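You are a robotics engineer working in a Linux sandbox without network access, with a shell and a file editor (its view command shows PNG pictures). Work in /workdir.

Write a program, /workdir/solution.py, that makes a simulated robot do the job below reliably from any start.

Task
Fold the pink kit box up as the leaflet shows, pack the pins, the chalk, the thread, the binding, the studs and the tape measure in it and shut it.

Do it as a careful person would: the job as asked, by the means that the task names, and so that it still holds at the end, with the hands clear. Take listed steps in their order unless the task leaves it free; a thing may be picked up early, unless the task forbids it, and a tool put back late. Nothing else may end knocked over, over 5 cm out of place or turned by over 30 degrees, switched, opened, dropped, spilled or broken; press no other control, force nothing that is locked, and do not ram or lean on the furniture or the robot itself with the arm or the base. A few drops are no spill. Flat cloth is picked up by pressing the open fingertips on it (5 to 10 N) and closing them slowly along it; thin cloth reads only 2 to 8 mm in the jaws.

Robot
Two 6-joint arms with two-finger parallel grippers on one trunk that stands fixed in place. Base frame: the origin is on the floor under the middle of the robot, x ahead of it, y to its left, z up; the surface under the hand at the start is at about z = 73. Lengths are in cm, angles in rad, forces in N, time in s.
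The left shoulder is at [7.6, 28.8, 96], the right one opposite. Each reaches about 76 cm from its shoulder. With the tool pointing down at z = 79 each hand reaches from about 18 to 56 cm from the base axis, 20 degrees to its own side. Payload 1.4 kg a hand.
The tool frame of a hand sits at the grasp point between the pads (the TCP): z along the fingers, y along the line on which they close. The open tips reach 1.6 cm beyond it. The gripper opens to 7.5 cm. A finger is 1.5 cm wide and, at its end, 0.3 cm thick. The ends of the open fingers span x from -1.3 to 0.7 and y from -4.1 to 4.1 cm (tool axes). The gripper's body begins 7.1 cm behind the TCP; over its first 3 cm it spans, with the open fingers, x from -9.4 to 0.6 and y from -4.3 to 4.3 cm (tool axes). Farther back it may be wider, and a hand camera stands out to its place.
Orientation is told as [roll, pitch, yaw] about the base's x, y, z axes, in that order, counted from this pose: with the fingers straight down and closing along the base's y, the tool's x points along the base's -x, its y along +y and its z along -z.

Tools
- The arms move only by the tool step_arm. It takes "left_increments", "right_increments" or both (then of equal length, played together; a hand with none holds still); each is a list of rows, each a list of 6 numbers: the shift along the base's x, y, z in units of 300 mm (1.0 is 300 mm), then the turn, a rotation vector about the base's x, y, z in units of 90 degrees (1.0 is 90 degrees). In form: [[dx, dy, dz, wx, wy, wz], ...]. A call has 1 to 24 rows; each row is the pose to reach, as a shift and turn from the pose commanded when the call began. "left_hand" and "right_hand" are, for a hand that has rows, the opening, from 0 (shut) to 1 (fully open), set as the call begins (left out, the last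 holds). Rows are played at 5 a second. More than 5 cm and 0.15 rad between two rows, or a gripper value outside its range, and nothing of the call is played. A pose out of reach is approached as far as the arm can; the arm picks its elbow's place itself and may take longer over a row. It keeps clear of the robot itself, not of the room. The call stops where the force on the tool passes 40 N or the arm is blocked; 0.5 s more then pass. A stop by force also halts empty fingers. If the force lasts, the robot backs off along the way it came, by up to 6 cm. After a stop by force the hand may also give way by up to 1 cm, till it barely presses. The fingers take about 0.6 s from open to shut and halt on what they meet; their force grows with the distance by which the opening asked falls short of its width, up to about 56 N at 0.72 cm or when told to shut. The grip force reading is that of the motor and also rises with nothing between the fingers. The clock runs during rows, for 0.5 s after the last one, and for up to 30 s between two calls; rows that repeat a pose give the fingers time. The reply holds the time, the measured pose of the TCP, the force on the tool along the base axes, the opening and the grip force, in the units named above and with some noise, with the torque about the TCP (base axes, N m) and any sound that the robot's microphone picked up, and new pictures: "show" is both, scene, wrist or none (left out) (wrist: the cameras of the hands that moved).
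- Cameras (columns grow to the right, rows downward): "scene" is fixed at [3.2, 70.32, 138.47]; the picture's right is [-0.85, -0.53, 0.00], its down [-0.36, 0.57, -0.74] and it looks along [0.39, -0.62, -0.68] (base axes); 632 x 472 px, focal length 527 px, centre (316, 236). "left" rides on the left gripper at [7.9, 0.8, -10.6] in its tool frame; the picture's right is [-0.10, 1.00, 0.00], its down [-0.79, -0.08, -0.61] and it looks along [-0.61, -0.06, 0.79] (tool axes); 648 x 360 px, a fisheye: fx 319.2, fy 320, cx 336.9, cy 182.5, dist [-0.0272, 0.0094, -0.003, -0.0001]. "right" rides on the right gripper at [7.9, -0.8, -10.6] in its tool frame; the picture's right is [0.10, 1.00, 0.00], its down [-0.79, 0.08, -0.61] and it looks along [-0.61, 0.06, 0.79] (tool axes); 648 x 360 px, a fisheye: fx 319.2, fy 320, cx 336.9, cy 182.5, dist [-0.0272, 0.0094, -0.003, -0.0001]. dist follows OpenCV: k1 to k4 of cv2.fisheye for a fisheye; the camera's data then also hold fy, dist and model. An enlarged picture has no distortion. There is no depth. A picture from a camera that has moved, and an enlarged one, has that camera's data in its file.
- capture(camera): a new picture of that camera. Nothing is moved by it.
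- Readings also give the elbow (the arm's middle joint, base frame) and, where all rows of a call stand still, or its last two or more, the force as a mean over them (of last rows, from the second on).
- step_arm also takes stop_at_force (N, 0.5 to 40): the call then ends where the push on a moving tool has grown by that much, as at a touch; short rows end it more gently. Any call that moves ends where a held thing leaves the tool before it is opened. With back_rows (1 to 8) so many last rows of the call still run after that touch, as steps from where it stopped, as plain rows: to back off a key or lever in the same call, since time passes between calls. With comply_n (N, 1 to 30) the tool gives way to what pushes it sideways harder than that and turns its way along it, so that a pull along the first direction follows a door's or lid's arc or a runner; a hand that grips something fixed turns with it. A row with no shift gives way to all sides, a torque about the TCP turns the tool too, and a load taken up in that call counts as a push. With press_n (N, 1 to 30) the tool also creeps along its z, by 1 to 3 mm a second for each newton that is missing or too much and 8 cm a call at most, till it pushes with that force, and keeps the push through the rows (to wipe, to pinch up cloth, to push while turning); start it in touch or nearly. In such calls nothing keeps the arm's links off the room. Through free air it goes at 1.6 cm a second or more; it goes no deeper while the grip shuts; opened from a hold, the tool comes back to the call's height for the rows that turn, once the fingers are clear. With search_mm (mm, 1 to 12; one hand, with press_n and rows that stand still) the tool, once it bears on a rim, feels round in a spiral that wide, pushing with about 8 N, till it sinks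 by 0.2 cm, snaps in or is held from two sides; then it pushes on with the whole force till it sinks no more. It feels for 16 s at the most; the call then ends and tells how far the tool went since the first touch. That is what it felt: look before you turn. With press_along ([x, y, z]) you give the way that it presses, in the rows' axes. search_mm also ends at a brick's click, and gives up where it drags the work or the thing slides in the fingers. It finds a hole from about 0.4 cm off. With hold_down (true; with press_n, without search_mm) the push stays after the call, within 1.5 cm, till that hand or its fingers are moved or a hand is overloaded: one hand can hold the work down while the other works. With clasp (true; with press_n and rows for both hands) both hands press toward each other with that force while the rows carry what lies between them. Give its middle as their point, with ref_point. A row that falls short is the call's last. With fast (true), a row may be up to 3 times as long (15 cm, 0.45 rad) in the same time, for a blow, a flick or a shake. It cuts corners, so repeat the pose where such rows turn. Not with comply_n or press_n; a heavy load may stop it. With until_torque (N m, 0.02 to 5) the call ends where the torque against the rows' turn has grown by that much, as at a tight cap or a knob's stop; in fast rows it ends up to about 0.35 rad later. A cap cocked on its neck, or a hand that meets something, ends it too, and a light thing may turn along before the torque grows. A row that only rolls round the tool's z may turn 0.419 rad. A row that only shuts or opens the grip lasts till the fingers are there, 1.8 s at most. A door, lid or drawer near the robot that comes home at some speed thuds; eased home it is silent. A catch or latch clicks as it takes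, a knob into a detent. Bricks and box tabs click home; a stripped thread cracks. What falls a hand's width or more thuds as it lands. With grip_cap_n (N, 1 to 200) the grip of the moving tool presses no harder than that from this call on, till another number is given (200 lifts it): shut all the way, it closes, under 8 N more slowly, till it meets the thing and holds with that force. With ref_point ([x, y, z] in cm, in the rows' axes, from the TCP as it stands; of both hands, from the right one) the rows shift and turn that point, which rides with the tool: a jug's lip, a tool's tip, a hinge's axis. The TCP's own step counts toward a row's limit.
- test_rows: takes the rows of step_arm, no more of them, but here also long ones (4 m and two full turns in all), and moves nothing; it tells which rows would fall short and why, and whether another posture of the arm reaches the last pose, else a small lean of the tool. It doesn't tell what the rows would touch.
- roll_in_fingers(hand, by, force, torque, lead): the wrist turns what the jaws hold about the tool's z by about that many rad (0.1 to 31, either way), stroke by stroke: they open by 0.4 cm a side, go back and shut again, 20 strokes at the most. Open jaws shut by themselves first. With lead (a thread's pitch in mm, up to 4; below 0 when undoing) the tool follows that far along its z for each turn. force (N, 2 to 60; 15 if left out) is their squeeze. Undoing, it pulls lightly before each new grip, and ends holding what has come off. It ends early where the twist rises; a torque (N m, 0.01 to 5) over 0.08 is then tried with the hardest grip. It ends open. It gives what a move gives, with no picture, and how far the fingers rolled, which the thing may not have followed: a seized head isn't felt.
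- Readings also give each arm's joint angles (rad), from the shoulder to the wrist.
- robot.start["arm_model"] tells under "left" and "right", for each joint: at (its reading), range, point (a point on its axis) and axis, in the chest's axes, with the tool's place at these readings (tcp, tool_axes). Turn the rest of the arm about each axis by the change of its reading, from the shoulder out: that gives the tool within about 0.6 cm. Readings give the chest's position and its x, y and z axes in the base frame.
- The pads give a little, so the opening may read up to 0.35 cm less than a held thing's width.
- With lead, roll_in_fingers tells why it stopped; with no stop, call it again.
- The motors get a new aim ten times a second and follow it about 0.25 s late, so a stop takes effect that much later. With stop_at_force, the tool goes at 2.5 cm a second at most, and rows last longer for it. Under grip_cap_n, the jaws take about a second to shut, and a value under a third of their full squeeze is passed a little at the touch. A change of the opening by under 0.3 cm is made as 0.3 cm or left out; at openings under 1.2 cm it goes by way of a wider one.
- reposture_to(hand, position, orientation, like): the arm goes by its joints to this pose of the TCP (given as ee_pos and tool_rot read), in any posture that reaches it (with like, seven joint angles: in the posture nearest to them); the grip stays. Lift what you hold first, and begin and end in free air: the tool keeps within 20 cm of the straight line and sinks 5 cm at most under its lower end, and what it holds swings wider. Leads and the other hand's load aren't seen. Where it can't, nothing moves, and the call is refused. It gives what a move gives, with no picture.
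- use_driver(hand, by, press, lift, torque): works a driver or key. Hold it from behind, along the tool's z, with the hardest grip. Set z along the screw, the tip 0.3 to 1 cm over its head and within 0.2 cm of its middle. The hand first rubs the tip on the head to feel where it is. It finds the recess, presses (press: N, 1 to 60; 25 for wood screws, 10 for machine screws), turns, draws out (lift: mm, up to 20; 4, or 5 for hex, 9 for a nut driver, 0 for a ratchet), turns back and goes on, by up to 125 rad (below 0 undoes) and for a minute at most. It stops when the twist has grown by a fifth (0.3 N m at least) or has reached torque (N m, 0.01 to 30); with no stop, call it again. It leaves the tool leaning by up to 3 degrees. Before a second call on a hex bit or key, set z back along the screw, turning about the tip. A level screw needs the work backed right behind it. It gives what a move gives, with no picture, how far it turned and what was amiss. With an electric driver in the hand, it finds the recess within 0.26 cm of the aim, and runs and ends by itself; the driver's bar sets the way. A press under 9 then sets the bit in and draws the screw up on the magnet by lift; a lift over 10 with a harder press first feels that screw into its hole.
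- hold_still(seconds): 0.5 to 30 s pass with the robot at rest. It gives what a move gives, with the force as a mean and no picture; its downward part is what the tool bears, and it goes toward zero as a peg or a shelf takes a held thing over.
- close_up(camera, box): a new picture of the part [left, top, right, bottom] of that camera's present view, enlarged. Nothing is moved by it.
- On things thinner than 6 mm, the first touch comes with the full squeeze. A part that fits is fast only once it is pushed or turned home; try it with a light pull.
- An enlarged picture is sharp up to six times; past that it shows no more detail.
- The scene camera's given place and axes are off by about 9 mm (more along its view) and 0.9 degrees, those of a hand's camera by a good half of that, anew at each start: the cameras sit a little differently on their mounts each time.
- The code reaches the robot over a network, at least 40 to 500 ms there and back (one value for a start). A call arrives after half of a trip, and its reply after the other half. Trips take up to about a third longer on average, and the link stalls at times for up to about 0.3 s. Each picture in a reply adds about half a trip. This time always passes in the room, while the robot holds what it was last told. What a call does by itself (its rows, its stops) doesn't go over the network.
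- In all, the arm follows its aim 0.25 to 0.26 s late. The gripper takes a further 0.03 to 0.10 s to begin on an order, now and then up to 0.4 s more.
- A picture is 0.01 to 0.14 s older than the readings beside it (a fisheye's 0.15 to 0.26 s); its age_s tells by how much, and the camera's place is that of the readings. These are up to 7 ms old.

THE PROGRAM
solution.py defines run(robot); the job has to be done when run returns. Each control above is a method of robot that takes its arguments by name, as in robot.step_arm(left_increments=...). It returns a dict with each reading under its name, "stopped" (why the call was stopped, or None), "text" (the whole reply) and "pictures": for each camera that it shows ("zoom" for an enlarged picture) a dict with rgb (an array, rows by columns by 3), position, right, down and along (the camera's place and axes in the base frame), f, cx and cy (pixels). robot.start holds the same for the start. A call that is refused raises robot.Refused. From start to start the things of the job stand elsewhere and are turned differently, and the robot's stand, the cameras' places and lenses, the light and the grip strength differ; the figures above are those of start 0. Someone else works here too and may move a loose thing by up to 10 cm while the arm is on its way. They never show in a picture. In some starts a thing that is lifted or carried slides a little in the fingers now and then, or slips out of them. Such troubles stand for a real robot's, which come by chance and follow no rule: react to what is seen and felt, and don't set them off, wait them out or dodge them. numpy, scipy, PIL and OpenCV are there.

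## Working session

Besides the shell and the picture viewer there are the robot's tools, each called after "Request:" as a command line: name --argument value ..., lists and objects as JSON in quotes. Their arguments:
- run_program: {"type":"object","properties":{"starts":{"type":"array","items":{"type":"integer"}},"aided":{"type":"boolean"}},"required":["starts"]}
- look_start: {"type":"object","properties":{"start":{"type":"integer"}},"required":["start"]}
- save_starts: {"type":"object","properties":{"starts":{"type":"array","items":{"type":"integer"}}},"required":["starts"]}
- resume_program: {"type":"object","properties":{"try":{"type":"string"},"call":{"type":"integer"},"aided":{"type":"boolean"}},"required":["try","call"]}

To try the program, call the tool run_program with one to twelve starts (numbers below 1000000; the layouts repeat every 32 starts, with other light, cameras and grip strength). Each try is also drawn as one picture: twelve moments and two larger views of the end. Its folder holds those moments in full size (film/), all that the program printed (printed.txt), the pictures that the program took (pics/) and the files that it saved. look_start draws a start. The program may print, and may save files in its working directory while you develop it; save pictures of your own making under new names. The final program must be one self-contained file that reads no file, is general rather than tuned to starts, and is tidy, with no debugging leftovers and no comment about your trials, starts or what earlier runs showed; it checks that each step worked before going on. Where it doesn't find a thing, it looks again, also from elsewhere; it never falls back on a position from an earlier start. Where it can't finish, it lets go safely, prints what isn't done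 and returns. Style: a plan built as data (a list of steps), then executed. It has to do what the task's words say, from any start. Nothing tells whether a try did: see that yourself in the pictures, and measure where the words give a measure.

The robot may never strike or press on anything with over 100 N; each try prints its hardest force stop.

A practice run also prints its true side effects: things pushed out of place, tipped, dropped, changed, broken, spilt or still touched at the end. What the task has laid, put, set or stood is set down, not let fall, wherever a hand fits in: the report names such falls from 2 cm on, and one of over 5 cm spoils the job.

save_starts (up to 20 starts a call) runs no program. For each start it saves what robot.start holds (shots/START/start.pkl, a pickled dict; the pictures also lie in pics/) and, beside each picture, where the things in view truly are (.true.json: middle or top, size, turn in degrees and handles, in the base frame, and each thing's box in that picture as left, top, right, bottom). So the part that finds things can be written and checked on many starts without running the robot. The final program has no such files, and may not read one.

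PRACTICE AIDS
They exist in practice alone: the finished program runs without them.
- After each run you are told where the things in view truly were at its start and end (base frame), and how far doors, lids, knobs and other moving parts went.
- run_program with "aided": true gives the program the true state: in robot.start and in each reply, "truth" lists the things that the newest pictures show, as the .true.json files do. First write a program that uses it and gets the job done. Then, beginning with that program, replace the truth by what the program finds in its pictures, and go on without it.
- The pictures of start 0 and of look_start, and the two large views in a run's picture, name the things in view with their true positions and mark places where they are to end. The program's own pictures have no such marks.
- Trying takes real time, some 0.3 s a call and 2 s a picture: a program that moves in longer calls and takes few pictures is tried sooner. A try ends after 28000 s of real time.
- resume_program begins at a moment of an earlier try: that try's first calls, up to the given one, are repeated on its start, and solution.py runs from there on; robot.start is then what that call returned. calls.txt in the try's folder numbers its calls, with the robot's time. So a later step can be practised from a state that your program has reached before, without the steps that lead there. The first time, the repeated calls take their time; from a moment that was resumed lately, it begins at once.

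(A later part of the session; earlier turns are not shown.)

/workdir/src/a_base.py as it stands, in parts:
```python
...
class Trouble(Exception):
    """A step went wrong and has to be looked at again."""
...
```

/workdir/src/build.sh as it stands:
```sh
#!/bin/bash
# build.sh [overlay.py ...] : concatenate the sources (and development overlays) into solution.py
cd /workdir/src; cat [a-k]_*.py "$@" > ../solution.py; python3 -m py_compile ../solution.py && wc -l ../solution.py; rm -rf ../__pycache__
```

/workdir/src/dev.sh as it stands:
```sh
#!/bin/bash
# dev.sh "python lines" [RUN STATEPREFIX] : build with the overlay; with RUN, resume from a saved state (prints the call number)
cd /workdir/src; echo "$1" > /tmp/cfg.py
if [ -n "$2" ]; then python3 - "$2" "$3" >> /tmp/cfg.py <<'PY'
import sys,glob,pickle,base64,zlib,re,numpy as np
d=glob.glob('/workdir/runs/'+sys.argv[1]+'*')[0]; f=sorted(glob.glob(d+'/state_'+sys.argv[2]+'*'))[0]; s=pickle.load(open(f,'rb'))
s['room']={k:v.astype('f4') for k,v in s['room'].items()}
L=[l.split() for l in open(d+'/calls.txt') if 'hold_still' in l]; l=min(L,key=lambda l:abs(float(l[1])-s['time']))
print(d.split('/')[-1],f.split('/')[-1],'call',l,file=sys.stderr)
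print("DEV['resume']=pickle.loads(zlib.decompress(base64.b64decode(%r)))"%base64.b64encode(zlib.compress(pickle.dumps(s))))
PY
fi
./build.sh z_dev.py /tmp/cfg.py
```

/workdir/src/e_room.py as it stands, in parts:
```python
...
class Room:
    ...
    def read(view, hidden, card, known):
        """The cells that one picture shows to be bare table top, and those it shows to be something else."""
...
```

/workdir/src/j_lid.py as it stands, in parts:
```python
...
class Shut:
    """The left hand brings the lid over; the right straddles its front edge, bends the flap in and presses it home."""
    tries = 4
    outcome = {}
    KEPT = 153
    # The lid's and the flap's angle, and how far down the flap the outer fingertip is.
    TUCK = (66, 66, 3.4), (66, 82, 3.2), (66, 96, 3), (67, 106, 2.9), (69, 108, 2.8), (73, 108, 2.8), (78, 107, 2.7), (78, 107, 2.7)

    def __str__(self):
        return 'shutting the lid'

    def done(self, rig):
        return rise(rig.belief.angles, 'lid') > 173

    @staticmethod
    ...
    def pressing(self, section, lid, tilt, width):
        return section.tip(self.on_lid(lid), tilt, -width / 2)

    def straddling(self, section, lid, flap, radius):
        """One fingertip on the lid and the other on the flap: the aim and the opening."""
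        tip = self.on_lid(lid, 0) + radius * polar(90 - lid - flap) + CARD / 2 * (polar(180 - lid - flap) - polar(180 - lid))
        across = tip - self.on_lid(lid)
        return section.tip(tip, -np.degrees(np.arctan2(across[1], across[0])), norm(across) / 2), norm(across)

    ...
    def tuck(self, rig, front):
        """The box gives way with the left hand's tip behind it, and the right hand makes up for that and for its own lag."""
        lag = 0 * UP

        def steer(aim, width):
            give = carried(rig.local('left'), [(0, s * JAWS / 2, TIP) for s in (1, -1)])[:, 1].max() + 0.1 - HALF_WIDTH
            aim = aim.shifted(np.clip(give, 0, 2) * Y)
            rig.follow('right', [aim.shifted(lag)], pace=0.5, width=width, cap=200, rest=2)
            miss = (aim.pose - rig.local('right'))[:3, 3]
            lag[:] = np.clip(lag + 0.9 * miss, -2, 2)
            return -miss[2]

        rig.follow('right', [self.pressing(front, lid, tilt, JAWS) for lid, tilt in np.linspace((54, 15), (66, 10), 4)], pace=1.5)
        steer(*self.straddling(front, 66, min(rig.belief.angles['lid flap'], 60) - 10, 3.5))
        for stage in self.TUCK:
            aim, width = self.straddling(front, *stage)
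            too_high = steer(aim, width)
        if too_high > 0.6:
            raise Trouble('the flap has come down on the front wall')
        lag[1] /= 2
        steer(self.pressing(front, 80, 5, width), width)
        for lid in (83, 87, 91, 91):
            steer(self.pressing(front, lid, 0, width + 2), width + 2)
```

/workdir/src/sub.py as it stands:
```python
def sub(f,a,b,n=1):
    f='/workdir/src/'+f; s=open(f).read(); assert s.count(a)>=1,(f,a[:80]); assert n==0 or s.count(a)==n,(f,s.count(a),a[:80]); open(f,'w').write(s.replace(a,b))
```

Request:
resume_program --try "074_start28" --call 797 --aided true

```text
start 28: the program ran to its end; ended at 1850 s after 87 calls; force stops 0; side effects: kit box lid is still touched; picture: runs/075_start28/film.png
truly, at the start (base frame, cm): pink kit box middle [32.7, 8.0, 73.1], turned -87.0 degrees; pins middle [40.3, -15.1, 74.8], turned -32.0 degrees; pink kit box inside top [32.9, 8.1, 73.3], turned -87.0 degrees; chalk middle [42.8, -28.0, 74.7], turned -42.0 degrees; thread middle [29.7, -29.7, 74.8], turned -28.0 degrees; binding middle [37.5, -35.3, 74.8], turned -39.0 degrees; studs middle [48.1, -20.7, 74.8], turned -36.0 degrees; tape measure middle [35.2, -22.5, 74.8], turned -36.0 degrees; pink kit box front wall middle [22.2, 7.4, 73.1], turned to -0.0 degrees (shut 90.0, open 0.0); pink kit box right front ear middle [22.8, -5.6, 73.1], turned to -0.0 degrees (shut 90.0, open 0.0); small work board middle [38.9, -25.2, 73.4], turned -36.0 degrees; pink kit box right side middle [33.5, -5.0, 73.1], turned to 0.0 degrees (shut 90.0, open 0.0); pink kit box wall top middle [19.4, 7.3, 73.1], turned to -0.0 degrees (shut 90.0, open 0.0); pink kit box inner wall middle [16.7,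 7.1, 73.1], turned to -0.0 degrees (shut 90.0, open 0.0); pink kit box back wall middle [43.3, 8.7, 73.1], turned to -0.0 degrees (shut 90.0, open 0.0); pink kit box right back ear middle [44.0, -4.4, 73.1], turned to 0.0 degrees (shut 90.0, open 0.0)
truly, at the end (base frame, cm): pink kit box middle [33.0, 10.6, 73.1], turned 7.0 degrees; pins middle [27.3, 6.7, 74.2], turned 97.0 degrees; pink kit box inside top [33.0, 10.8, 73.3], turned 7.0 degrees; chalk middle [38.4, 15.2, 74.1], turned 98.0 degrees; thread middle [39.3, 8.1, 74.2], turned 97.0 degrees; binding middle [26.4, 13.6, 74.2], turned 96.0 degrees; studs middle [33.3, 7.7, 74.2], turned -59.0 degrees; tape measure middle [32.3, 14.6, 74.2], turned -59.0 degrees; pink kit box lid middle [32.1, 18.8, 84.3], turned to 54.1 degrees (shut 90.0, open 0.0); pink kit box lid flap middle [32.6, 14.3, 92.2], turned to 49.8 degrees (shut 90.0, open 0.0); pink kit box right lid wing middle [42.3, 18.1, 84.0], turned to 92.9 degrees (shut 90.0, open 0.0); pink kit box left lid wing middle [22.2, 15.8, 84.0], turned to 91.9 degrees (shut 90.0, open 0.0); pink kit box back wall middle [31.9, 20.1, 75.2], turned to 56.2 degrees (shut 90.0, open 0.0); pink kit box wall top middle [33.9, 2.8, 78.0], turned to 79.6 degrees (shut 90.0, open 0.0); pink kit box right back ear middle [40.0, 19.3, 75.5], turned to 89.8 degrees (shut 90.0, open 0.0); pink kit box left back ear middle [24.2, 17.6, 75.6], turned to 88.0 degrees (shut 90.0, open 0.0)
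truly, parts that move: pink kit box front wall turns from 90 (shut) to 0 (open) degrees: -0 at the start, -0 to 89.6 on the way, 89.5 at the end; pink kit box right front ear turns from 90 (shut) to 0 (open) degrees: -0 at the start, -0 to -0 on the way, -0 at the end; pink kit box right side turns from 90 (shut) to 0 (open) degrees: 0 at the start, 0 to 90.6 on the way, 90.5 at the end; pink kit box wall top turns from 90 (shut) to 0 (open) degrees: -0 at the start, -0 to 80 on the way, 79.6 at the end; pink kit box inner wall turns from 90 (shut) to 0 (open) degrees: -0 at the start, -0 to 99.4 on the way, 99.4 at the end; pink kit box back wall turns from 90 (shut) to 0 (open) degrees: -0 at the start, -0.2 to 90.5 on the way, 56.2 at the end; pink kit box right back ear turns from 90 (shut) to 0 (open) degrees: 0 at the start, 0 to 90.1 on the way, 89.8 at the end; pink kit box left back ear turns from 90 (shut) to 0 (open) degrees: 85.4 at the start, 85.4 to 90.1 on the way, 88 at the end
stopped
cpu 11
```

```bash
cd /workdir; ./det | sed -e 's/ l: F\[[^]]*\] w7.[0-9]*/ L/' -e 's/perf:\|stee:\|brin://'
```

```text
/workdir/runs/075_start28
1754 == 24 shutting the lid ([0, 0], 1, 0) 1.7
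1761 see r 0.97 (32,10,6) e[-0.7 -0.2 0.4]
1763 * 2014 [0.7 0.1] 6.0 lf=58 l: F[0 0 -2] w0.0 off[-0.1 -0.1 0.4] r: F[-3 -1 2] w0.0 off[-0.1 0.1 -0. ]
1765 * 2015 [0.7 0.1] 6.0 bw=45 lf=58 l: F[0 0 -1] w0.0 off[-0.1 -0.1 0.4] r: F[-1 -1 1] w0.0 off[0.2 -0. 0.1]
1771 * 2018 [0.7 0.1] 6.0 bw=45 l=13 lf=58 L off[-0. -0.1 -0.2] r: F[-3 0 1] w0.0 off[0.2 -0. 0.1]
1778 * 2019 [0.7 0. ] 6.0 bw=90 l=60 lf=58 L off[0.1 -0.5 -0. ] r: F[-1 -1 0] w0.0 off[0.2 -0. 0.1]
1780 * 2020 [0.7 0. ] 6.0 bw=90 l=60 lf=58 L off[0.1 -0.5 -0. ] r: F[0 0 -2] w0.0 off[-0.1 -0.2 0.4]
1783 * 2021 [0.7 0. ] 6.0 bw=90 l=60 lf=58 L off[0.1 -0.4 -0. ] r: F[-3 -2 0] w7.5 off[-0.1 -0.2 0.2]
1783 see rs 0.94 (32,10,7) e[-0.7 -0.2 0.6] bw=92/90 l=60/60
1786 * tuck:2037 [0.7 0.1] 6.0 bw=90 l=63 lf=58 L off[0.2 -0.3 -0.2] r: F[-2 -2 1] w7.5 off[-0.2 -0. 0.4]
1788 * 2032 [0.8 -0.3] 6.0 bw=90 l=62 lf=58 L off[0.2 -0.3 -0.2] r: F[1 -1 1] w5.7 off[-0.1 0. 0.5]
1790 * 2032 [0.8 -0.3] 6.0 bw=90 l=68 lf=66 L off[0.2 -0.3 -0.2] r: F[2 2 1] w5.11 off[-0.2 -0.4 0.1]
1791 * 2032 [0.7 -0. ] 6.0 bw=85 l=73 lf=72 L off[0.2 -0.3 -0.2] r: F[3 1 0] w4.51 off[-0.2 -0.6 0. ]
1793 * 2032 [0.8 0.1] 6.0 bw=85 l=73 lf=81 L off[0.2 -0.2 -0.2] r: F[0 -1 0] w3.92 off[-0.3 -0.9 -0.1]
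1795 * 2032 [0.8 0.3] 7.0 bw=85 l=74 lf=92 L off[0.2 -0.1 -0.3] r: F[0 -3 0] w3.54 off[-0.2 -1.2 -0.3]
1796 * 2032 [0.8 0.3] 7.0 bw=85 l=75 lf=96 L off[0.2 -0.1 -0.4] r: F[1 -3 2] w3.54 off[-0.1 -1.4 -0.4]
1798 * 2032 [0.8 0.4] 7.0 bw=86 l=78 lf=102 L off[0.3 -0. -0.4] r: F[1 -2 2] w3.54 off[-0.1 -1.3 -0.6]
1800 * 2032 [0.8 0.5] 7.0 bw=86 l=82 lf=104 L off[0.3 -0. -0.4] r: F[0 -4 2] w3.54 off[0. -1.1 -0.7]
1801 * 2032 [0.8 0.5] 7.0 bw=86 l=82 lf=104 L off[0.3 -0. -0.4] r: F[1 -2 0] w3.54 off[0.1 -1. -0.7]
1804 * 2032 [0.8 0.5] 7.0 bw=86 l=79 lf=67 L off[0.3 0. -0.4] r: F[-3 -4 1] w3.28 off[-0. -0. 0.3]
1806 * 2032 [0.8 0.5] 7.0 bw=90 l=80 lf=60 L off[0.3 0. -0.4] r: F[-2 -2 1] w5.38 off[-0.1 0.4 0.4]
1808 * 2032 [0.8 0.5] 7.0 bw=90 l=84 lf=48 L off[0.3 -0. -0.4] r: F[0 3 2] w5.39 off[-0. 0.7 0.5]
1810 * 2032 [0.8 0.5] 7.0 bw=90 l=86 lf=37 L off[0.3 -0. -0.4] r: F[3 3 5] w5.38 off[0.1 0.9 1.2]
1811 * 2032 [0.8 0.5] 7.0 bw=90 l=86 lf=33 L off[0.3 -0. -0.4] r: F[2 3 7] w5.38 off[0.2 1.1 1.6]
1827 * wait15 [0.8 0.5] 7.0 bw=90 l=86 lf=33 L off[0.3 -0. -0.4]
1830 * 2003 [0.8 0.5] 7.0 bw=90 l=86 lf=33 L off[0.3 -0.2 0.1] r: F[2 3 6] w5.39 off[0.2 1.1 1.6]
1833 * 2004 [0.8 0.4] 7.0 bw=56 l=54 lf=50 L off[0.3 -0.2 0.1] r: F[-1 -1 0] w5.38 off[-0.1 -0. -0.1]
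1839 * wait5 [0.8 0.4] 7.0 bw=56 l=54 lf=50 L off[0.3 -0.2 0.1]
1839 see rls 0.84 !lbe0/12 !rbe2/14 (32,10,7) e[-0.7 -0.2 -0.1] bw=56/56 l=55/54 lf=49/50
stopped
cpu 11
```

```bash
cd /workdir/src; python3 - <<'E'
exec(open('sub.py').read())
sub('j_lid.py','''(69, 108, 2.8), (73, 108, 2.8), (78, 107, 2.7), (78, 107, 2.7)''','''(69, 109, 2.8), (73, 108, 2.8), (78, 107, 2.7)''')
sub('j_lid.py','''            too_high = steer(aim, width)
        if too_high > 0.6:
            raise Trouble('the flap has come down on the front wall')
        lag[1] /= 2
        steer(self.pressing(front, 80, 5, width), width)
        for lid in (83, 87, 91, 91):
            steer(self.pressing(front, lid, 0, width + 2), width + 2)''','''            steer(aim, width)
        if steer(*self.straddling(front, 82, 101, 1.8)) > 0.9:
            raise Trouble('the flap has come down on the front wall')
        lag[:] = 0
        for lid, tilt, width in ((85, 8, 3.6), (88, 0, 5), (91, 0, 5), (91, 0, 5)):
            steer(self.pressing(front, lid, tilt, width), width)''')
E
./dev.sh "DEV.update(once=1,trace=[24],only=('lid','back wall'),cams=('scene','right'),hands=HANDS)" 074 24
```

```text
2374 ../solution.py074_start28 state_24_1753.3.pkl call ['797', '1753.3', 's', 'hold_still']
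```

Request:
resume_program --try "074_start28" --call 797 --aided true

```text
start 28: the program ran to its end; ended at 1848 s after 91 calls; force stops 0; side effects: none; picture: runs/076_start28/film.png
truly, at the start (base frame, cm): pink kit box middle [32.7, 8.0, 73.1], turned -87.0 degrees; pins middle [40.3, -15.1, 74.8], turned -32.0 degrees; pink kit box inside top [32.9, 8.1, 73.3], turned -87.0 degrees; chalk middle [42.8, -28.0, 74.7], turned -42.0 degrees; thread middle [29.7, -29.7, 74.8], turned -28.0 degrees; binding middle [37.5, -35.3, 74.8], turned -39.0 degrees; studs middle [48.1, -20.7, 74.8], turned -36.0 degrees; tape measure middle [35.2, -22.5, 74.8], turned -36.0 degrees; pink kit box front wall middle [22.2, 7.4, 73.1], turned to -0.0 degrees (shut 90.0, open 0.0); pink kit box right front ear middle [22.8, -5.6, 73.1], turned to -0.0 degrees (shut 90.0, open 0.0); small work board middle [38.9, -25.2, 73.4], turned -36.0 degrees; pink kit box right side middle [33.5, -5.0, 73.1], turned to 0.0 degrees (shut 90.0, open 0.0); pink kit box wall top middle [19.4, 7.3, 73.1], turned to -0.0 degrees (shut 90.0, open 0.0); pink kit box inner wall middle [16.7, 7.1, 73.1], turned to -0.0 degrees (shut 90.0, open 0.0); pink kit box back wall middle [43.3, 8.7, 73.1], turned to -0.0 degrees (shut 90.0, open 0.0); pink kit box right back ear middle [44.0, -4.4, 73.1], turned to 0.0 degrees (shut 90.0, open 0.0)
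truly, at the end (base frame, cm): pink kit box middle [33.0, 10.8, 73.1], turned 7.0 degrees; small work board middle [38.9, -25.2, 73.4], turned -36.0 degrees; pink kit box back wall middle [32.0, 19.0, 75.6], turned to 87.4 degrees (shut 90.0, open 0.0); pink kit box lid middle [32.9, 11.5, 77.9], turned to 93.1 degrees (shut 90.0, open 0.0); pink kit box right lid wing middle [43.0, 12.4, 76.0], turned to 92.8 degrees (shut 90.0, open 0.0); pink kit box right side middle [43.6, 12.1, 75.6], turned to 90.5 degrees (shut 90.0, open 0.0); pink kit box left back ear middle [24.2, 17.6, 75.6], turned to 89.6 degrees (shut 90.0, open 0.0); pink kit box wall top middle [34.0, 3.0, 78.0], turned to 79.7 degrees (shut 90.0, open 0.0); pink kit box left lid wing middle [22.9, 10.0, 76.0], turned to 91.8 degrees (shut 90.0, open 0.0); pink kit box lid flap middle [33.9, 3.8, 75.8], turned to 86.6 degrees (shut 90.0, open 0.0); pink kit box inner wall middle [33.9, 3.4, 75.7], turned to 99.3 degrees (shut 90.0, open 0.0); pink kit box left side middle [22.4, 9.5, 75.6], turned to 89.3 degrees (shut 90.0, open 0.0); pink kit box front wall middle [34.0, 2.7, 75.6], turned to 89.5 degrees (shut 90.0, open 0.0)
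truly, parts that move: pink kit box front wall turns from 90 (shut) to 0 (open) degrees: -0 at the start, -0 to 89.5 on the way, 89.5 at the end; pink kit box right front ear turns from 90 (shut) to 0 (open) degrees: -0 at the start, -0 to -0 on the way, -0 at the end; pink kit box right side turns from 90 (shut) to 0 (open) degrees: 0 at the start, 0 to 90.5 on the way, 90.5 at the end; pink kit box wall top turns from 90 (shut) to 0 (open) degrees: -0 at the start, -0 to 79.8 on the way, 79.7 at the end; pink kit box inner wall turns from 90 (shut) to 0 (open) degrees: -0 at the start, -0 to 99.3 on the way, 99.3 at the end; pink kit box back wall turns from 90 (shut) to 0 (open) degrees: -0 at the start, -0 to 90.5 on the way, 87.4 at the end; pink kit box right back ear turns from 90 (shut) to 0 (open) degrees: 0 at the start, 0 to 90 on the way, 90 at the end; pink kit box lid flap turns from 90 (shut) to 0 (open) degrees: 57.7 at the start, 57.6 to 103.2 on the way, 86.6 at the end
The box is folded, packed and shut.
cpu 4
```

```bash
cd /workdir; ./det | sed -e 's/ l: F\[[^]]*\] w7.[0-9]*/ L/' -e 's/perf:\|stee:\|brin://' | tail -n +11
```

```text
1786 * tuck:2037 [0.7 0.1] 6.0 bw=90 l=63 lf=58 L off[0.1 -0.2 -0.2] r: F[0 -1 3] w7.5 off[-0.1 0. 0.3]
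1788 * 2032 [0.7 0.1] 6.0 bw=90 l=62 lf=58 L off[0.1 -0.2 -0.2] r: F[-1 -1 2] w5.6 off[-0.1 -0. 0.5]
1789 * 2032 [0.7 0.1] 6.0 bw=89 l=69 lf=68 L off[0.1 -0.2 -0.2] r: F[3 1 1] w5.11 off[-0.2 -0.4 0. ]
1791 * 2032 [0.8 0.1] 6.0 bw=85 l=73 lf=72 L off[0.1 -0.2 -0.2] r: F[3 0 1] w4.51 off[-0.2 -0.5 -0. ]
1793 * 2032 [0.8 0.2] 7.0 bw=85 l=74 lf=80 L off[0.1 -0.1 -0.3] r: F[2 0 1] w3.92 off[-0.2 -0.9 -0.2]
1794 * 2032 [0.8 0.4] 7.0 bw=85 l=74 lf=92 L off[0.1 -0. -0.4] r: F[2 -2 2] w3.54 off[-0.2 -1.2 -0.3]
1796 * 2032 [0.8 0.5] 7.0 bw=85 l=76 lf=96 L off[0.2 0. -0.4] r: F[2 -3 2] w3.27 off[-0.1 -1.4 -0.5]
1798 * 2032 [0.9 0.6] 7.0 bw=86 l=79 lf=102 L off[0.2 0.1 -0.5] r: F[0 -5 2] w3.26 off[-0. -1.4 -0.6]
1800 * 2032 [0.9 0.6] 7.0 bw=86 l=82 lf=103 L off[0.2 0.1 -0.5] r: F[-1 -5 1] w3.28 off[0. -1.3 -0.7]
1801 * 2032 [0.9 0.7] 7.0 bw=86 l=83 lf=98 L off[0.2 0.1 -0.5] r: F[-2 -5 1] w2.95 off[0.2 -1.1 -0.1]
1803 * 2032 [0.9 0.7] 7.0 bw=86 l=84 lf=92 L off[0.2 0.1 -0.5] r: F[-3 -3 1] w3.65 off[0.2 0.6 0.8]
1805 * 2032 [0.9 0.6] 7.0 bw=87 l=90 lf=89 L off[0.2 0.1 -0.5] r: F[-2 -2 1] w4.96 off[0.4 0.8 0.6]
1807 * 2032 [0.9 0.6] 7.0 bw=88 l=93 lf=87 L off[0.2 0.1 -0.5] r: F[1 2 1] w4.96 off[0.5 0.7 0.6]
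1809 * 2032 [0.9 0.6] 7.0 bw=87 l=93 lf=87 L off[0.2 0.1 -0.5] r: F[2 2 0] w4.96 off[0.4 0.7 0.5]
1824 * wait15 [0.9 0.6] 7.0 bw=87 l=93 lf=87 L off[0.2 0.1 -0.5]
1827 * 2003 [0.9 0.6] 7.0 bw=87 l=93 lf=87 L off[0.3 -0.3 0. ] r: F[1 2 1] w4.96 off[0.4 0.6 0.5]
1830 * 2004 [0.9 0.6] 7.0 bw=87 l=93 lf=87 L off[0.3 -0.3 0.1] r: F[0 0 0] w4.95 off[-0.1 0.1 0.1]
1836 * wait5 [0.9 0.6] 7.0 bw=87 l=93 lf=87 L off[0.3 -0.3 0.1]
1836 see rls 0.98 (32,11,7) e[-0.7 -0.3 0.2] l=91/93 lf=86/87
1840 * retr:2183 [0.7 0.2] 7.0 bw=87 l=93 lf=87 L off[0.4 0. 0.5] r: F[-1 0 -2] w4.95 off[-0.1 0.1 0.2]
1841 * retr:2183 [0.7 0.2] 7.0 bw=87 l=93 lf=87 L off[0.4 0. 0.5] r: F[-2 -2 -1] w5.95 off[0.2 -0.2 0.7]
The box is folded, packed and shut.
cpu 4
```

```bash
cd /workdir/src; mkdir -p ../bak; cp -r . ../bak/076; cat t_plan.py t_room.py; ls -la /tmp/rooms.pkl
```

```text
import pickle,time,sys,glob
exec(''.join(open(f).read() for f in sorted(glob.glob('/workdir/src/[a-k]_*.py'))))
np.set_printoptions(precision=1,suppress=True,linewidth=200)
ROOMS=pickle.load(open('/tmp/rooms.pkl','rb'))
def make(s):
    class R: start=pickle.load(open(f'/workdir/shots/{s}/start.pkl','rb'))
    spot,room,places,tr=ROOMS[s]; rig=Bench(R); rig.room=Room.__new__(Room); rig.room.__dict__.update(room); rig.belief.expect_spot(spot)
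    for n,p in zip(THINGS,places): rig.things[n]=np.array([*p,tr.get(n,tr['binding'])['yaw']]),.9
    return rig
if __name__=='__main__':
  for s in map(int,sys.argv[1:]):
    rig=make(s); plan=best_plan(rig); out=f'{s} {rig.belief.spot}:'; t0=time.time(); legs=[]
    def slide(h,path):
        global out
        rig.belief.expect_spot(path[-1]); out+=f" >{'drag' if not h.choice else ''}({path[-1][0]:.0f},{path[-1][1]:.0f},{wrap(path[-1][2]):.0f})"; legs.append(1)
        if h.choice: rig.belief.expect({h.choice[0]:max(50,rig.belief.angles[h.choice[0]])})
    rig.slide=slide
    for k,st in enumerate(plan):
        if st.done(rig): continue
        try: rig.prepare(plan[k:]); r=rig.choose(st.ways(rig,rig.belief.angles),rig.frame)[0]; out+=f' {type(st).__name__[:2]}'+(f'{r:.1f}' if r<1 else '')
        except Trouble as e: out+=f' !!{type(st).__name__}'
        if st.outcome: rig.belief.expect(st.outcome)
    print(out,len(legs),'legs',round(time.time()-t0),'s',flush=True)
import pickle,time,sys,json
exec(''.join(open(f'/workdir/src/{f}.py').read() for f in('a_base','b_box','c_eye','d_belief','e_room')))
np.set_printoptions(precision=1,suppress=True,linewidth=200)
def tool(r,h): return pose(r[h+'_ee_pos'],Rotation.from_euler('xyz',r[h+'_tool_rot']).as_matrix()@FINGERS_DOWN)
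ims=[]; OUT={}
for s in range(32):
    t0=time.time(); st=pickle.load(open(f'/workdir/shots/{s}/start.pkl','rb')); tr={}
    for c in('scene','left','right'): tr.update({t['name']:t for t in json.load(open(f'/workdir/shots/{s}/pics/000_{c}.true.json'))['things']})
    b=Belief(); V={c:View.of(c,st['pictures'][c]) for c in('scene','left','right')}; T={h:tool(st,h) for h in HANDS}; T['scene']=None
    hid={c:np.any([V[c].cover(arm_balls(h,T[h]),ARM_RADII+1) for h in HANDS if h!=c],0) for c in V}; I={c:np.where(hid[c],np.nan,pinkness(V[c].rgb)) for c in V}
    for h in HANDS: b.see_fingers(V[h],T[h])
    res=[]
    for sp in likely_spots(V['scene'],I['scene'],b.angles,np.array([40,15.])):
        c=b.copy(); c.expect_spot(sp); g=c.see_box(V['scene'],None,I['scene']).sum(1); res.append((2*g[0]-g[1],g,c))
    res.sort(key=lambda r:-r[0]); b=res[0][2]; G=[b.see_box(V[h],T[h],I[h]).sum(1) for h in HANDS]; e=b.spot-[*tr['pink kit box']['centre'][:2],tr['pink kit box']['yaw']]; e[2]=wrap(e[2])
    W={c:b.true_view(V[c],T[c]) for c in V}; txt=''; places=[]
    for n,th in THINGS.items():
        f=sorted(sum((find_thing(W[c],th,lambda p:.9) for c in V),[]),key=lambda f:f[0])
        if n in tr: places.append(tr[n]['centre'][:2])
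        elif f: places.append(f[0][1][:2])
        if f and n in tr: txt+=f" {f[0][0]:.2f}/{norm(f[0][1][:2]-tr[n]['centre'][:2]):.1f}"+('' if th.round else f"/{wrap(2*(f[0][1][2]-tr[n]['yaw']))/2:.0f}")
        else: txt+=' ?' if f else ' --'
    print(s,txt)
    R=Room([(W[c],hid[c]) for c in V],b.frames(),np.array(places)); OUT[s]=b.spot,R.__dict__,np.array(places),tr
    u=W['scene'].project(PLANE).astype('f4'); im=cv2.remap(V['scene'].rgb,u[...,0],u[...,1],cv2.INTER_LINEAR)
    im[R.to_tall<0]=im[R.to_tall<0]//2+(100,0,0); im[abs(R.to_edge)<.6]=0,0,255; im[abs(R.to_board)<.6]=0,255,0; im=im[::-1,::-1].copy(); cv2.putText(im,str(s),(5,20),0,.7,(0,255,0),2); ims.append(im)
ims+=[0*ims[0]]*3
cv2.imwrite('/tmp/a.png',np.vstack([np.hstack(ims[i:i+5]) for i in range(0,35,5)])[...,::-1]); pickle.dump(OUT,open('/tmp/rooms.pkl','wb'))
-rw-r--r-- 1 agent agent 56440292 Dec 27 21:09 /tmp/rooms.pkl
```

```bash
cd /workdir/src; (OMP_NUM_THREADS=1 nohup python3 t_plan.py $(seq 0 31) > /tmp/plan.txt 2>&1 &) ; ./dev.sh "DEV.update()"
```

```text
2373 ../solution.py
```

Request:
run_program --starts '[0,1,3,5]' --aided true

```text
start 0: the program ran to its end; ended at 1963 s after 787 calls; force stops 0; side effects: none; picture: runs/077_start0/film.png
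truly, at the start (base frame, cm): pink kit box middle [34.5, 25.1, 73.1], turned -103.0 degrees; pins middle [51.9, -34.0, 74.8], turned -156.0 degrees; pink kit box inside top [34.7, 25.1, 73.3], turned -103.0 degrees; chalk middle [39.8, -28.7, 74.7], turned -166.0 degrees; thread middle [45.9, -17.0, 74.8], turned -152.0 degrees; binding middle [36.8, -20.2, 74.8], turned -163.0 degrees; studs middle [42.9, -37.2, 74.8], turned -160.0 degrees; tape measure middle [48.7, -25.6, 74.8], turned -160.0 degrees; pink kit box right side middle [31.7, 12.4, 73.1], turned to 0.0 degrees (shut 90.0, open 0.0); pink kit box right back ear middle [42.0, 10.1, 73.1], turned to 0.0 degrees (shut 90.0, open 0.0); pink kit box right front ear middle [21.2, 14.7, 73.1], turned to -0.0 degrees (shut 90.0, open 0.0); small work board middle [44.4, -27.1, 73.4], turned -160.0 degrees; pink kit box back wall middle [44.9, 22.9, 73.1], turned to -0.0 degrees (shut 90.0, open 0.0); pink kit box right lid wing middle [52.4, 8.9, 73.1], turned to 0.0 degrees (shut 90.0, open 0.0); pink kit box front wall middle [24.2, 27.4, 73.1], turned to -0.0 degrees (shut 90.0, open 0.0); pink kit box wall top middle [21.5, 28.0, 73.1], turned to -0.0 degrees (shut 90.0, open 0.0)
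truly, at the end (base frame, cm): pink kit box middle [31.7, 11.6, 73.1], turned 5.0 degrees; small work board middle [44.4, -27.1, 73.4], turned -160.0 degrees; pink kit box back wall middle [31.0, 19.9, 75.6], turned to 87.5 degrees (shut 90.0, open 0.0); pink kit box lid middle [31.6, 12.3, 77.7], turned to 94.3 degrees (shut 90.0, open 0.0); pink kit box right lid wing middle [41.8, 12.9, 75.9], turned to 90.9 degrees (shut 90.0, open 0.0); pink kit box right side middle [42.3, 12.5, 75.6], turned to 90.0 degrees (shut 90.0, open 0.0); pink kit box left back ear middle [23.1, 18.8, 75.6], turned to 89.4 degrees (shut 90.0, open 0.0); pink kit box wall top middle [32.3, 3.8, 78.0], turned to 77.2 degrees (shut 90.0, open 0.0); pink kit box left lid wing middle [21.6, 11.3, 75.9], turned to 93.9 degrees (shut 90.0, open 0.0); pink kit box inner wall middle [32.3, 4.2, 75.7], turned to 101.7 degrees (shut 90.0, open 0.0); pink kit box left side middle [21.0, 10.8, 75.6], turned to 89.5 degrees (shut 90.0, open 0.0); pink kit box front wall middle [32.3, 3.5, 75.6], turned to 89.6 degrees (shut 90.0, open 0.0)
truly, parts that move: pink kit box right side turns from 90 (shut) to 0 (open) degrees: 0 at the start, 0 to 144 on the way, 90 at the end; pink kit box right back ear turns from 90 (shut) to 0 (open) degrees: 0 at the start, -18.5 to 154.4 on the way, 89.4 at the end; pink kit box right front ear turns from 90 (shut) to 0 (open) degrees: -0 at the start, -18.2 to 154.5 on the way, 89.6 at the end; pink kit box back wall turns from 90 (shut) to 0 (open) degrees: -0 at the start, -1.5 to 90.5 on the way, 87.5 at the end; pink kit box right lid wing turns from 90 (shut) to 0 (open) degrees: 0 at the start, 0 to 153.6 on the way, 90.9 at the end; pink kit box front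 wall turns from 90 (shut) to 0 (open) degrees: -0 at the start, -0.2 to 90.7 on the way, 89.6 at the end; pink kit box wall top turns from 90 (shut) to 0 (open) degrees: -0 at the start, -0.4 to 80 on the way, 77.2 at the end; pink kit box left back ear turns from 90 (shut) to 0 (open) degrees: 0 at the start, -20.8 to 147.3 on the way, 89.4 at the end
While lifting the right wing: no free way for the right arm
While drawing back: the arm fell short
While drawing back: the arm fell short
While drawing back: the arm fell short
While lifting the right wing: no free way for the right arm
While drawing back: the arm fell short
While drawing back: the arm fell short
While drawing back: the arm fell short
While packing the pins: the jaws did not close on the pins
While packing the chalk: the chalk could not be seen at first
The box is folded, packed and shut.
cpu 147

start 1: the program ran to its end; ended at 2515 s after 916 calls; force stops 2, the hardest at 41 N; side effects: none; picture: runs/077_start1/film.png
truly, at the start (base frame, cm): pink kit box middle [35.0, 8.4, 73.1], turned -21.0 degrees; pins middle [28.5, -37.2, 74.8], turned 121.0 degrees; pink kit box inside top [35.0, 8.6, 73.3], turned -21.0 degrees; chalk middle [32.2, -24.6, 74.7], turned 111.0 degrees; thread middle [44.6, -29.1, 74.8], turned 125.0 degrees; binding middle [40.2, -20.5, 74.8], turned 114.0 degrees; studs middle [24.2, -28.7, 74.8], turned 117.0 degrees; tape measure middle [36.4, -33.0, 74.8], turned 117.0 degrees; pink kit box wall top middle [30.2, -4.0, 73.1], turned to -0.0 degrees (shut 90.0, open 0.0); pink kit box front wall middle [31.2, -1.4, 73.1], turned to -0.0 degrees (shut 90.0, open 0.0); pink kit box inner wall middle [29.2, -6.5, 73.1], turned to -0.0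 degrees (shut 90.0, open 0.0); pink kit box left front ear middle [18.9, 3.1, 73.1], turned to -0.0 degrees (shut 90.0, open 0.0); pink kit box left side middle [22.8, 13.1, 73.1], turned to 0.0 degrees (shut 90.0, open 0.0); pink kit box right front ear middle [43.3, -6.3, 73.1], turned to -0.0 degrees (shut 90.0, open 0.0); small work board middle [34.4, -28.9, 73.4], turned 117.0 degrees; pink kit box right side middle [47.2, 3.8, 73.1], turned to 0.0 degrees (shut 90.0, open 0.0)
truly, at the end (base frame, cm): pink kit box middle [33.9, 13.5, 73.1], turned 11.0 degrees; pink kit box back wall middle [32.3, 21.6, 75.6], turned to 87.5 degrees (shut 90.0, open 0.0); pink kit box lid middle [33.8, 14.2, 77.7], turned to 94.2 degrees (shut 90.0, open 0.0); pink kit box right lid wing middle [43.7, 15.9, 75.9], turned to 93.0 degrees (shut 90.0, open 0.0); small work board middle [34.4, -28.9, 73.4], turned 117.0 degrees; pink kit box right side middle [44.4, 15.6, 75.6], turned to 89.6 degrees (shut 90.0, open 0.0); pink kit box left back ear middle [24.6, 19.7, 75.6], turned to 89.6 degrees (shut 90.0, open 0.0); pink kit box wall top middle [35.4, 5.8, 78.0], turned to 77.4 degrees (shut 90.0, open 0.0); pink kit box inner wall middle [35.3, 6.2, 75.7], turned to 101.5 degrees (shut 90.0, open 0.0); pink kit box left lid wing middle [23.9, 12.0, 75.9], turned to 92.3 degrees (shut 90.0, open 0.0); pink kit box front wall middle [35.5, 5.5, 75.6], turned to 89.6 degrees (shut 90.0, open 0.0); pink kit box left side middle [23.4, 11.4, 75.6], turned to 89.5 degrees (shut 90.0, open 0.0)
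truly, parts that move: pink kit box wall top turns from 90 (shut) to 0 (open) degrees: -0 at the start, -0.6 to 80 on the way, 77.4 at the end; pink kit box front wall turns from 90 (shut) to 0 (open) degrees: -0 at the start, -0.4 to 90.6 on the way, 89.6 at the end; pink kit box inner wall turns from 90 (shut) to 0 (open) degrees: -0 at the start, -0 to 126.2 on the way, 101.5 at the end; pink kit box left front ear turns from 90 (shut) to 0 (open) degrees: -0 at the start, -22.7 to 147.9 on the way, 89.6 at the end; pink kit box left side turns from 90 (shut) to 0 (open) degrees: 0 at the start, 0 to 145.7 on the way, 89.5 at the end; pink kit box right front ear turns from 90 (shut) to 0 (open) degrees: -0 at the start, -13 to 153.9 on the way, 89.6 at the end; pink kit box right side turns from 90 (shut) to 0 (open) degrees: 0 at the start, 0 to 142.2 on the way, 89.6 at the end; pink kit box lid turns from 90 (shut) to 0 (open) degrees: 0 at the start, -0.3 to 94.2 on the way, 94.2 at the end
While lifting the left side: stopped in row 9 (left hand): the force on the tool passed its limit at 40 N (the readings are from after the stop); the commanded pose is now the measured one
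While turning in the left back ear: the arms would meet
While turning in the right back ear: refused: row 7 steps farther than a row can; nothing moved
While turning in the right back ear: stopped in row 14 (right hand): the arm was blocked (hand on something outside); the commanded pose is now the measured one
While packing the pins: the jaws did not close on the pins
While drawing back: the arm fell short
While drawing back: the arm fell short
While drawing back: the arm fell short
The box is folded, packed and shut.
cpu 279

start 3: the program ran to its end; ended at 2120 s after 820 calls; force stops 0; side effects: none; picture: runs/077_start3/film.png
truly, at the start (base frame, cm): pink kit box middle [35.7, 22.5, 73.1], turned -50.0 degrees; pins middle [30.2, -7.4, 74.8], turned 30.0 degrees; pink kit box inside top [35.9, 22.6, 73.3], turned -50.0 degrees; chalk middle [42.8, -11.2, 74.7], turned 20.0 degrees; thread middle [38.2, -23.5, 74.8], turned 34.0 degrees; binding middle [46.8, -19.2, 74.8], turned 23.0 degrees; studs middle [38.8, -3.1, 74.8], turned 26.0 degrees; tape measure middle [34.4, -15.3, 74.8], turned 26.0 degrees; small work board middle [38.5, -13.3, 73.4], turned 26.0 degrees; pink kit box inner wall middle [23.4, 12.3, 73.1], turned to -0.0 degrees (shut 90.0, open 0.0); pink kit box wall top middle [25.5, 14.0, 73.1], turned to -0.0 degrees (shut 90.0, open 0.0); pink kit box front wall middle [27.6, 15.7, 73.1], turned to -0.0 degrees (shut 90.0, open 0.0); pink kit box right front ear middle [35.8, 5.6, 73.1], turned to -0.0 degrees (shut 90.0, open 0.0); pink kit box left front ear middle [19.1, 25.7, 73.1], turned to -0.0 degrees (shut 90.0, open 0.0); pink kit box right side middle [44.1, 12.5, 73.1], turned to 0.0 degrees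 (shut 90.0, open 0.0); pink kit box left side middle [27.4, 32.6, 73.1], turned to 0.0 degrees (shut 90.0, open 0.0)
truly, at the end (base frame, cm): pink kit box middle [34.3, 15.0, 73.1], turned 9.0 degrees; pins middle [28.6, 11.1, 74.2], turned 99.0 degrees; pink kit box inside top [34.3, 15.2, 73.3], turned 9.0 degrees; chalk middle [39.2, 20.0, 74.1], turned 99.0 degrees; thread middle [40.6, 13.2, 74.2], turned 99.0 degrees; binding middle [27.4, 17.9, 74.2], turned 99.0 degrees; studs middle [34.8, 11.9, 74.2], turned -114.0 degrees; tape measure middle [33.4, 18.3, 74.2], turned -116.0 degrees; pink kit box right back ear middle [40.9, 24.2, 75.6], turned to 85.4 degrees (shut 90.0, open 0.0); pink kit box right lid wing middle [40.9, 37.3, 75.0], turned to 93.7 degrees (shut 90.0, open 0.0); pink kit box right side middle [44.9, 16.7, 75.6], turned to 89.5 degrees (shut 90.0, open 0.0); pink kit box back wall middle [32.6, 25.4, 73.1], turned to 0.0 degrees (shut 90.0, open 0.0); pink kit box lid middle [31.0, 35.4, 73.1], turned to -0.0 degrees (shut 90.0, open 0.0); pink kit box left back ear middle [25.2, 21.6, 75.5], turned to 85.2 degrees (shut 90.0, open 0.0); pink kit box lid flap middle [29.6, 44.0, 74.7], turned to 53.7 degrees (shut 90.0, open 0.0); pink kit box wall top middle [35.6, 7.3, 78.0], turned to 78.1 degrees (shut 90.0, open 0.0)
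truly, parts that move: pink kit box inner wall turns from 90 (shut) to 0 (open) degrees: -0 at the start, -0 to 129 on the way, 100.9 at the end; pink kit box wall top turns from 90 (shut) to 0 (open) degrees: -0 at the start, -0.7 to 80.3 on the way, 78.1 at the end; pink kit box front wall turns from 90 (shut) to 0 (open) degrees: -0 at the start, -0.5 to 90.6 on the way, 89.5 at the end; pink kit box right front ear turns from 90 (shut) to 0 (open) degrees: -0 at the start, -18.3 to 154.6 on the way, 89.6 at the end; pink kit box left front ear turns from 90 (shut) to 0 (open) degrees: -0 at the start, -17.8 to 147.7 on the way, 89.6 at the end; pink kit box right side turns from 90 (shut) to 0 (open) degrees: 0 at the start, 0 to 144.1 on the way, 89.5 at the end; pink kit box left side turns from 90 (shut) to 0 (open) degrees: 0 at the start, 0 to 143.9 on the way, 90.4 at the end; pink kit box back wall turns from 90 (shut) to 0 (open) degrees: -0 at the start, -1.4 to 0.9 on the way, 0 at the end
While turning in the left back ear: the arms would meet
While drawing back: the arm fell short
While drawing back: the arm fell short
While drawing back: the arm fell short
While packing the thread: the thread could not be seen at first
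While packing the binding: the binding could not be seen at first
While raising the back wall: there is no place at which both hands can do it
While raising the back wall: there is no place at which both hands can do it
While raising the back wall: there is no place at which both hands can do it
Not done: raising the back wall, shutting the lid
cpu 153

start 5: the program ran to its end; ended at 701 s after 242 calls; force stops 0; side effects: none; picture: runs/077_start5/film.png
truly, at the start (base frame, cm): pink kit box middle [32.2, 27.2, 73.1], turned -19.0 degrees; pins middle [26.8, -24.7, 74.8], turned 100.0 degrees; pink kit box inside top [32.3, 27.3, 73.3], turned -19.0 degrees; chalk middle [34.7, -14.2, 74.7], turned 90.0 degrees; thread middle [44.7, -22.8, 74.8], turned 104.0 degrees; binding middle [43.7, -13.2, 74.8], turned 93.0 degrees; studs middle [25.8, -15.2, 74.8], turned 96.0 degrees; tape measure middle [35.7, -23.5, 74.8], turned 96.0 degrees; small work board middle [35.2, -19.0, 73.4], turned 96.0 degrees; pink kit box inner wall middle [27.1, 12.0, 73.1], turned to -0.0 degrees (shut 90.0, open 0.0); pink kit box wall top middle [27.9, 14.6, 73.1], turned to -0.0 degrees (shut 90.0, open 0.0); pink kit box front wall middle [28.8, 17.2, 73.1], turned to -0.0 degrees (shut 90.0, open 0.0); pink kit box right front ear middle [41.1, 12.8, 73.1], turned to -0.0 degrees (shut 90.0, open 0.0); pink kit box left front ear middle [16.4, 21.2, 73.1], turned to -0.0 degrees (shut 90.0, open 0.0); pink kit box right side middle [44.6, 23.0, 73.1], turned to 0.0 degrees (shut 90.0, open 0.0); pink kit box left side middle [19.9, 31.4, 73.1], turned to 0.0 degrees (shut 90.0, open 0.0)
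truly, at the end (base frame, cm): pink kit box middle [31.2, 27.8, 73.1], turned -19.0 degrees; pins middle [26.8, -24.7, 74.8], turned 100.0 degrees; pink kit box inside top [31.3, 27.9, 73.3], turned -19.0 degrees; chalk middle [34.7, -14.2, 74.7], turned 90.0 degrees; thread middle [44.7, -22.8, 74.8], turned 104.0 degrees; binding middle [43.7, -13.2, 74.8], turned 93.0 degrees; studs middle [25.8, -15.2, 74.8], turned 96.0 degrees; tape measure middle [35.7, -23.5, 74.8], turned 96.0 degrees; pink kit box right side middle [43.3, 23.5, 74.3], turned to 27.3 degrees (shut 90.0, open 0.0); pink kit box right back ear middle [46.7, 33.5, 74.3], turned to 0.0 degrees (shut 90.0, open 0.0); pink kit box back wall middle [34.7, 37.7, 73.2], turned to 0.1 degrees (shut 90.0, open 0.0); small work board middle [35.2, -19.0, 73.4], turned 96.0 degrees; pink kit box right front ear middle [39.7, 13.4, 74.3], turned to -0.0 degrees (shut 90.0, open 0.0); pink kit box front wall middle [27.7, 17.8, 73.2], turned to 0.1 degrees (shut 90.0, open 0.0); pink kit box right lid wing middle [49.5, 43.6, 73.2], turned to 0.0 degrees (shut 90.0, open 0.0); pink kit box lid middle [38.0, 47.2, 73.2], turned to -0.1 degrees (shut 90.0, open 0.0)
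truly, parts that move: pink kit box inner wall turns from 90 (shut) to 0 (open) degrees: -0 at the start, -0 to -0 on the way, -0 at the end; pink kit box wall top turns from 90 (shut) to 0 (open) degrees: -0 at the start, -0 to -0 on the way, -0 at the end; pink kit box front wall turns from 90 (shut) to 0 (open) degrees: -0 at the start, -0 to 0.1 on the way, 0.1 at the end; pink kit box right front ear turns from 90 (shut) to 0 (open) degrees: -0 at the start, -0 to -0 on the way, -0 at the end; pink kit box left front ear turns from 90 (shut) to 0 (open) degrees: -0 at the start, -0 to 0.1 on the way, 0.1 at the end; pink kit box right side turns from 90 (shut) to 0 (open) degrees: 0 at the start, 0 to 52 on the way, 27.3 at the end; pink kit box left side turns from 90 (shut) to 0 (open) degrees: 0 at the start, 0 to 0 on the way, 0 at the end; pink kit box back wall turns from 90 (shut) to 0 (open) degrees: -0 at the start, -0 to 0.1 on the way, 0.1 at the end
While folding the right side: there is no place at which both hands can do it
While drawing back: the arm fell short
While drawing back: the arm fell short
While drawing back: the arm fell short
While folding the right side: there is no place at which both hands can do it
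While drawing back: the arm fell short
While drawing back: the arm fell short
While drawing back: the arm fell short
While folding the right side: there is no place at which both hands can do it
While drawing back: the arm fell short
While drawing back: the arm fell short
While drawing back: the arm fell short
Not done: folding the right side, lifting the left side, folding the left side, turning in the right front ear, turning in the left front ear, lifting the inner wall, raising the front wall, locking the inner wall, turning in the right back ear, turning in the left back ear, lifting the right wing, folding the right wing, lifting the left wing, folding the left wing, lifting the lid flap, folding the lid flap, packing the pins, packing the chalk, packing the thread, packing the binding, packing the studs, packing the tape measure, raising the back wall, shutting the lid
cpu 39
```

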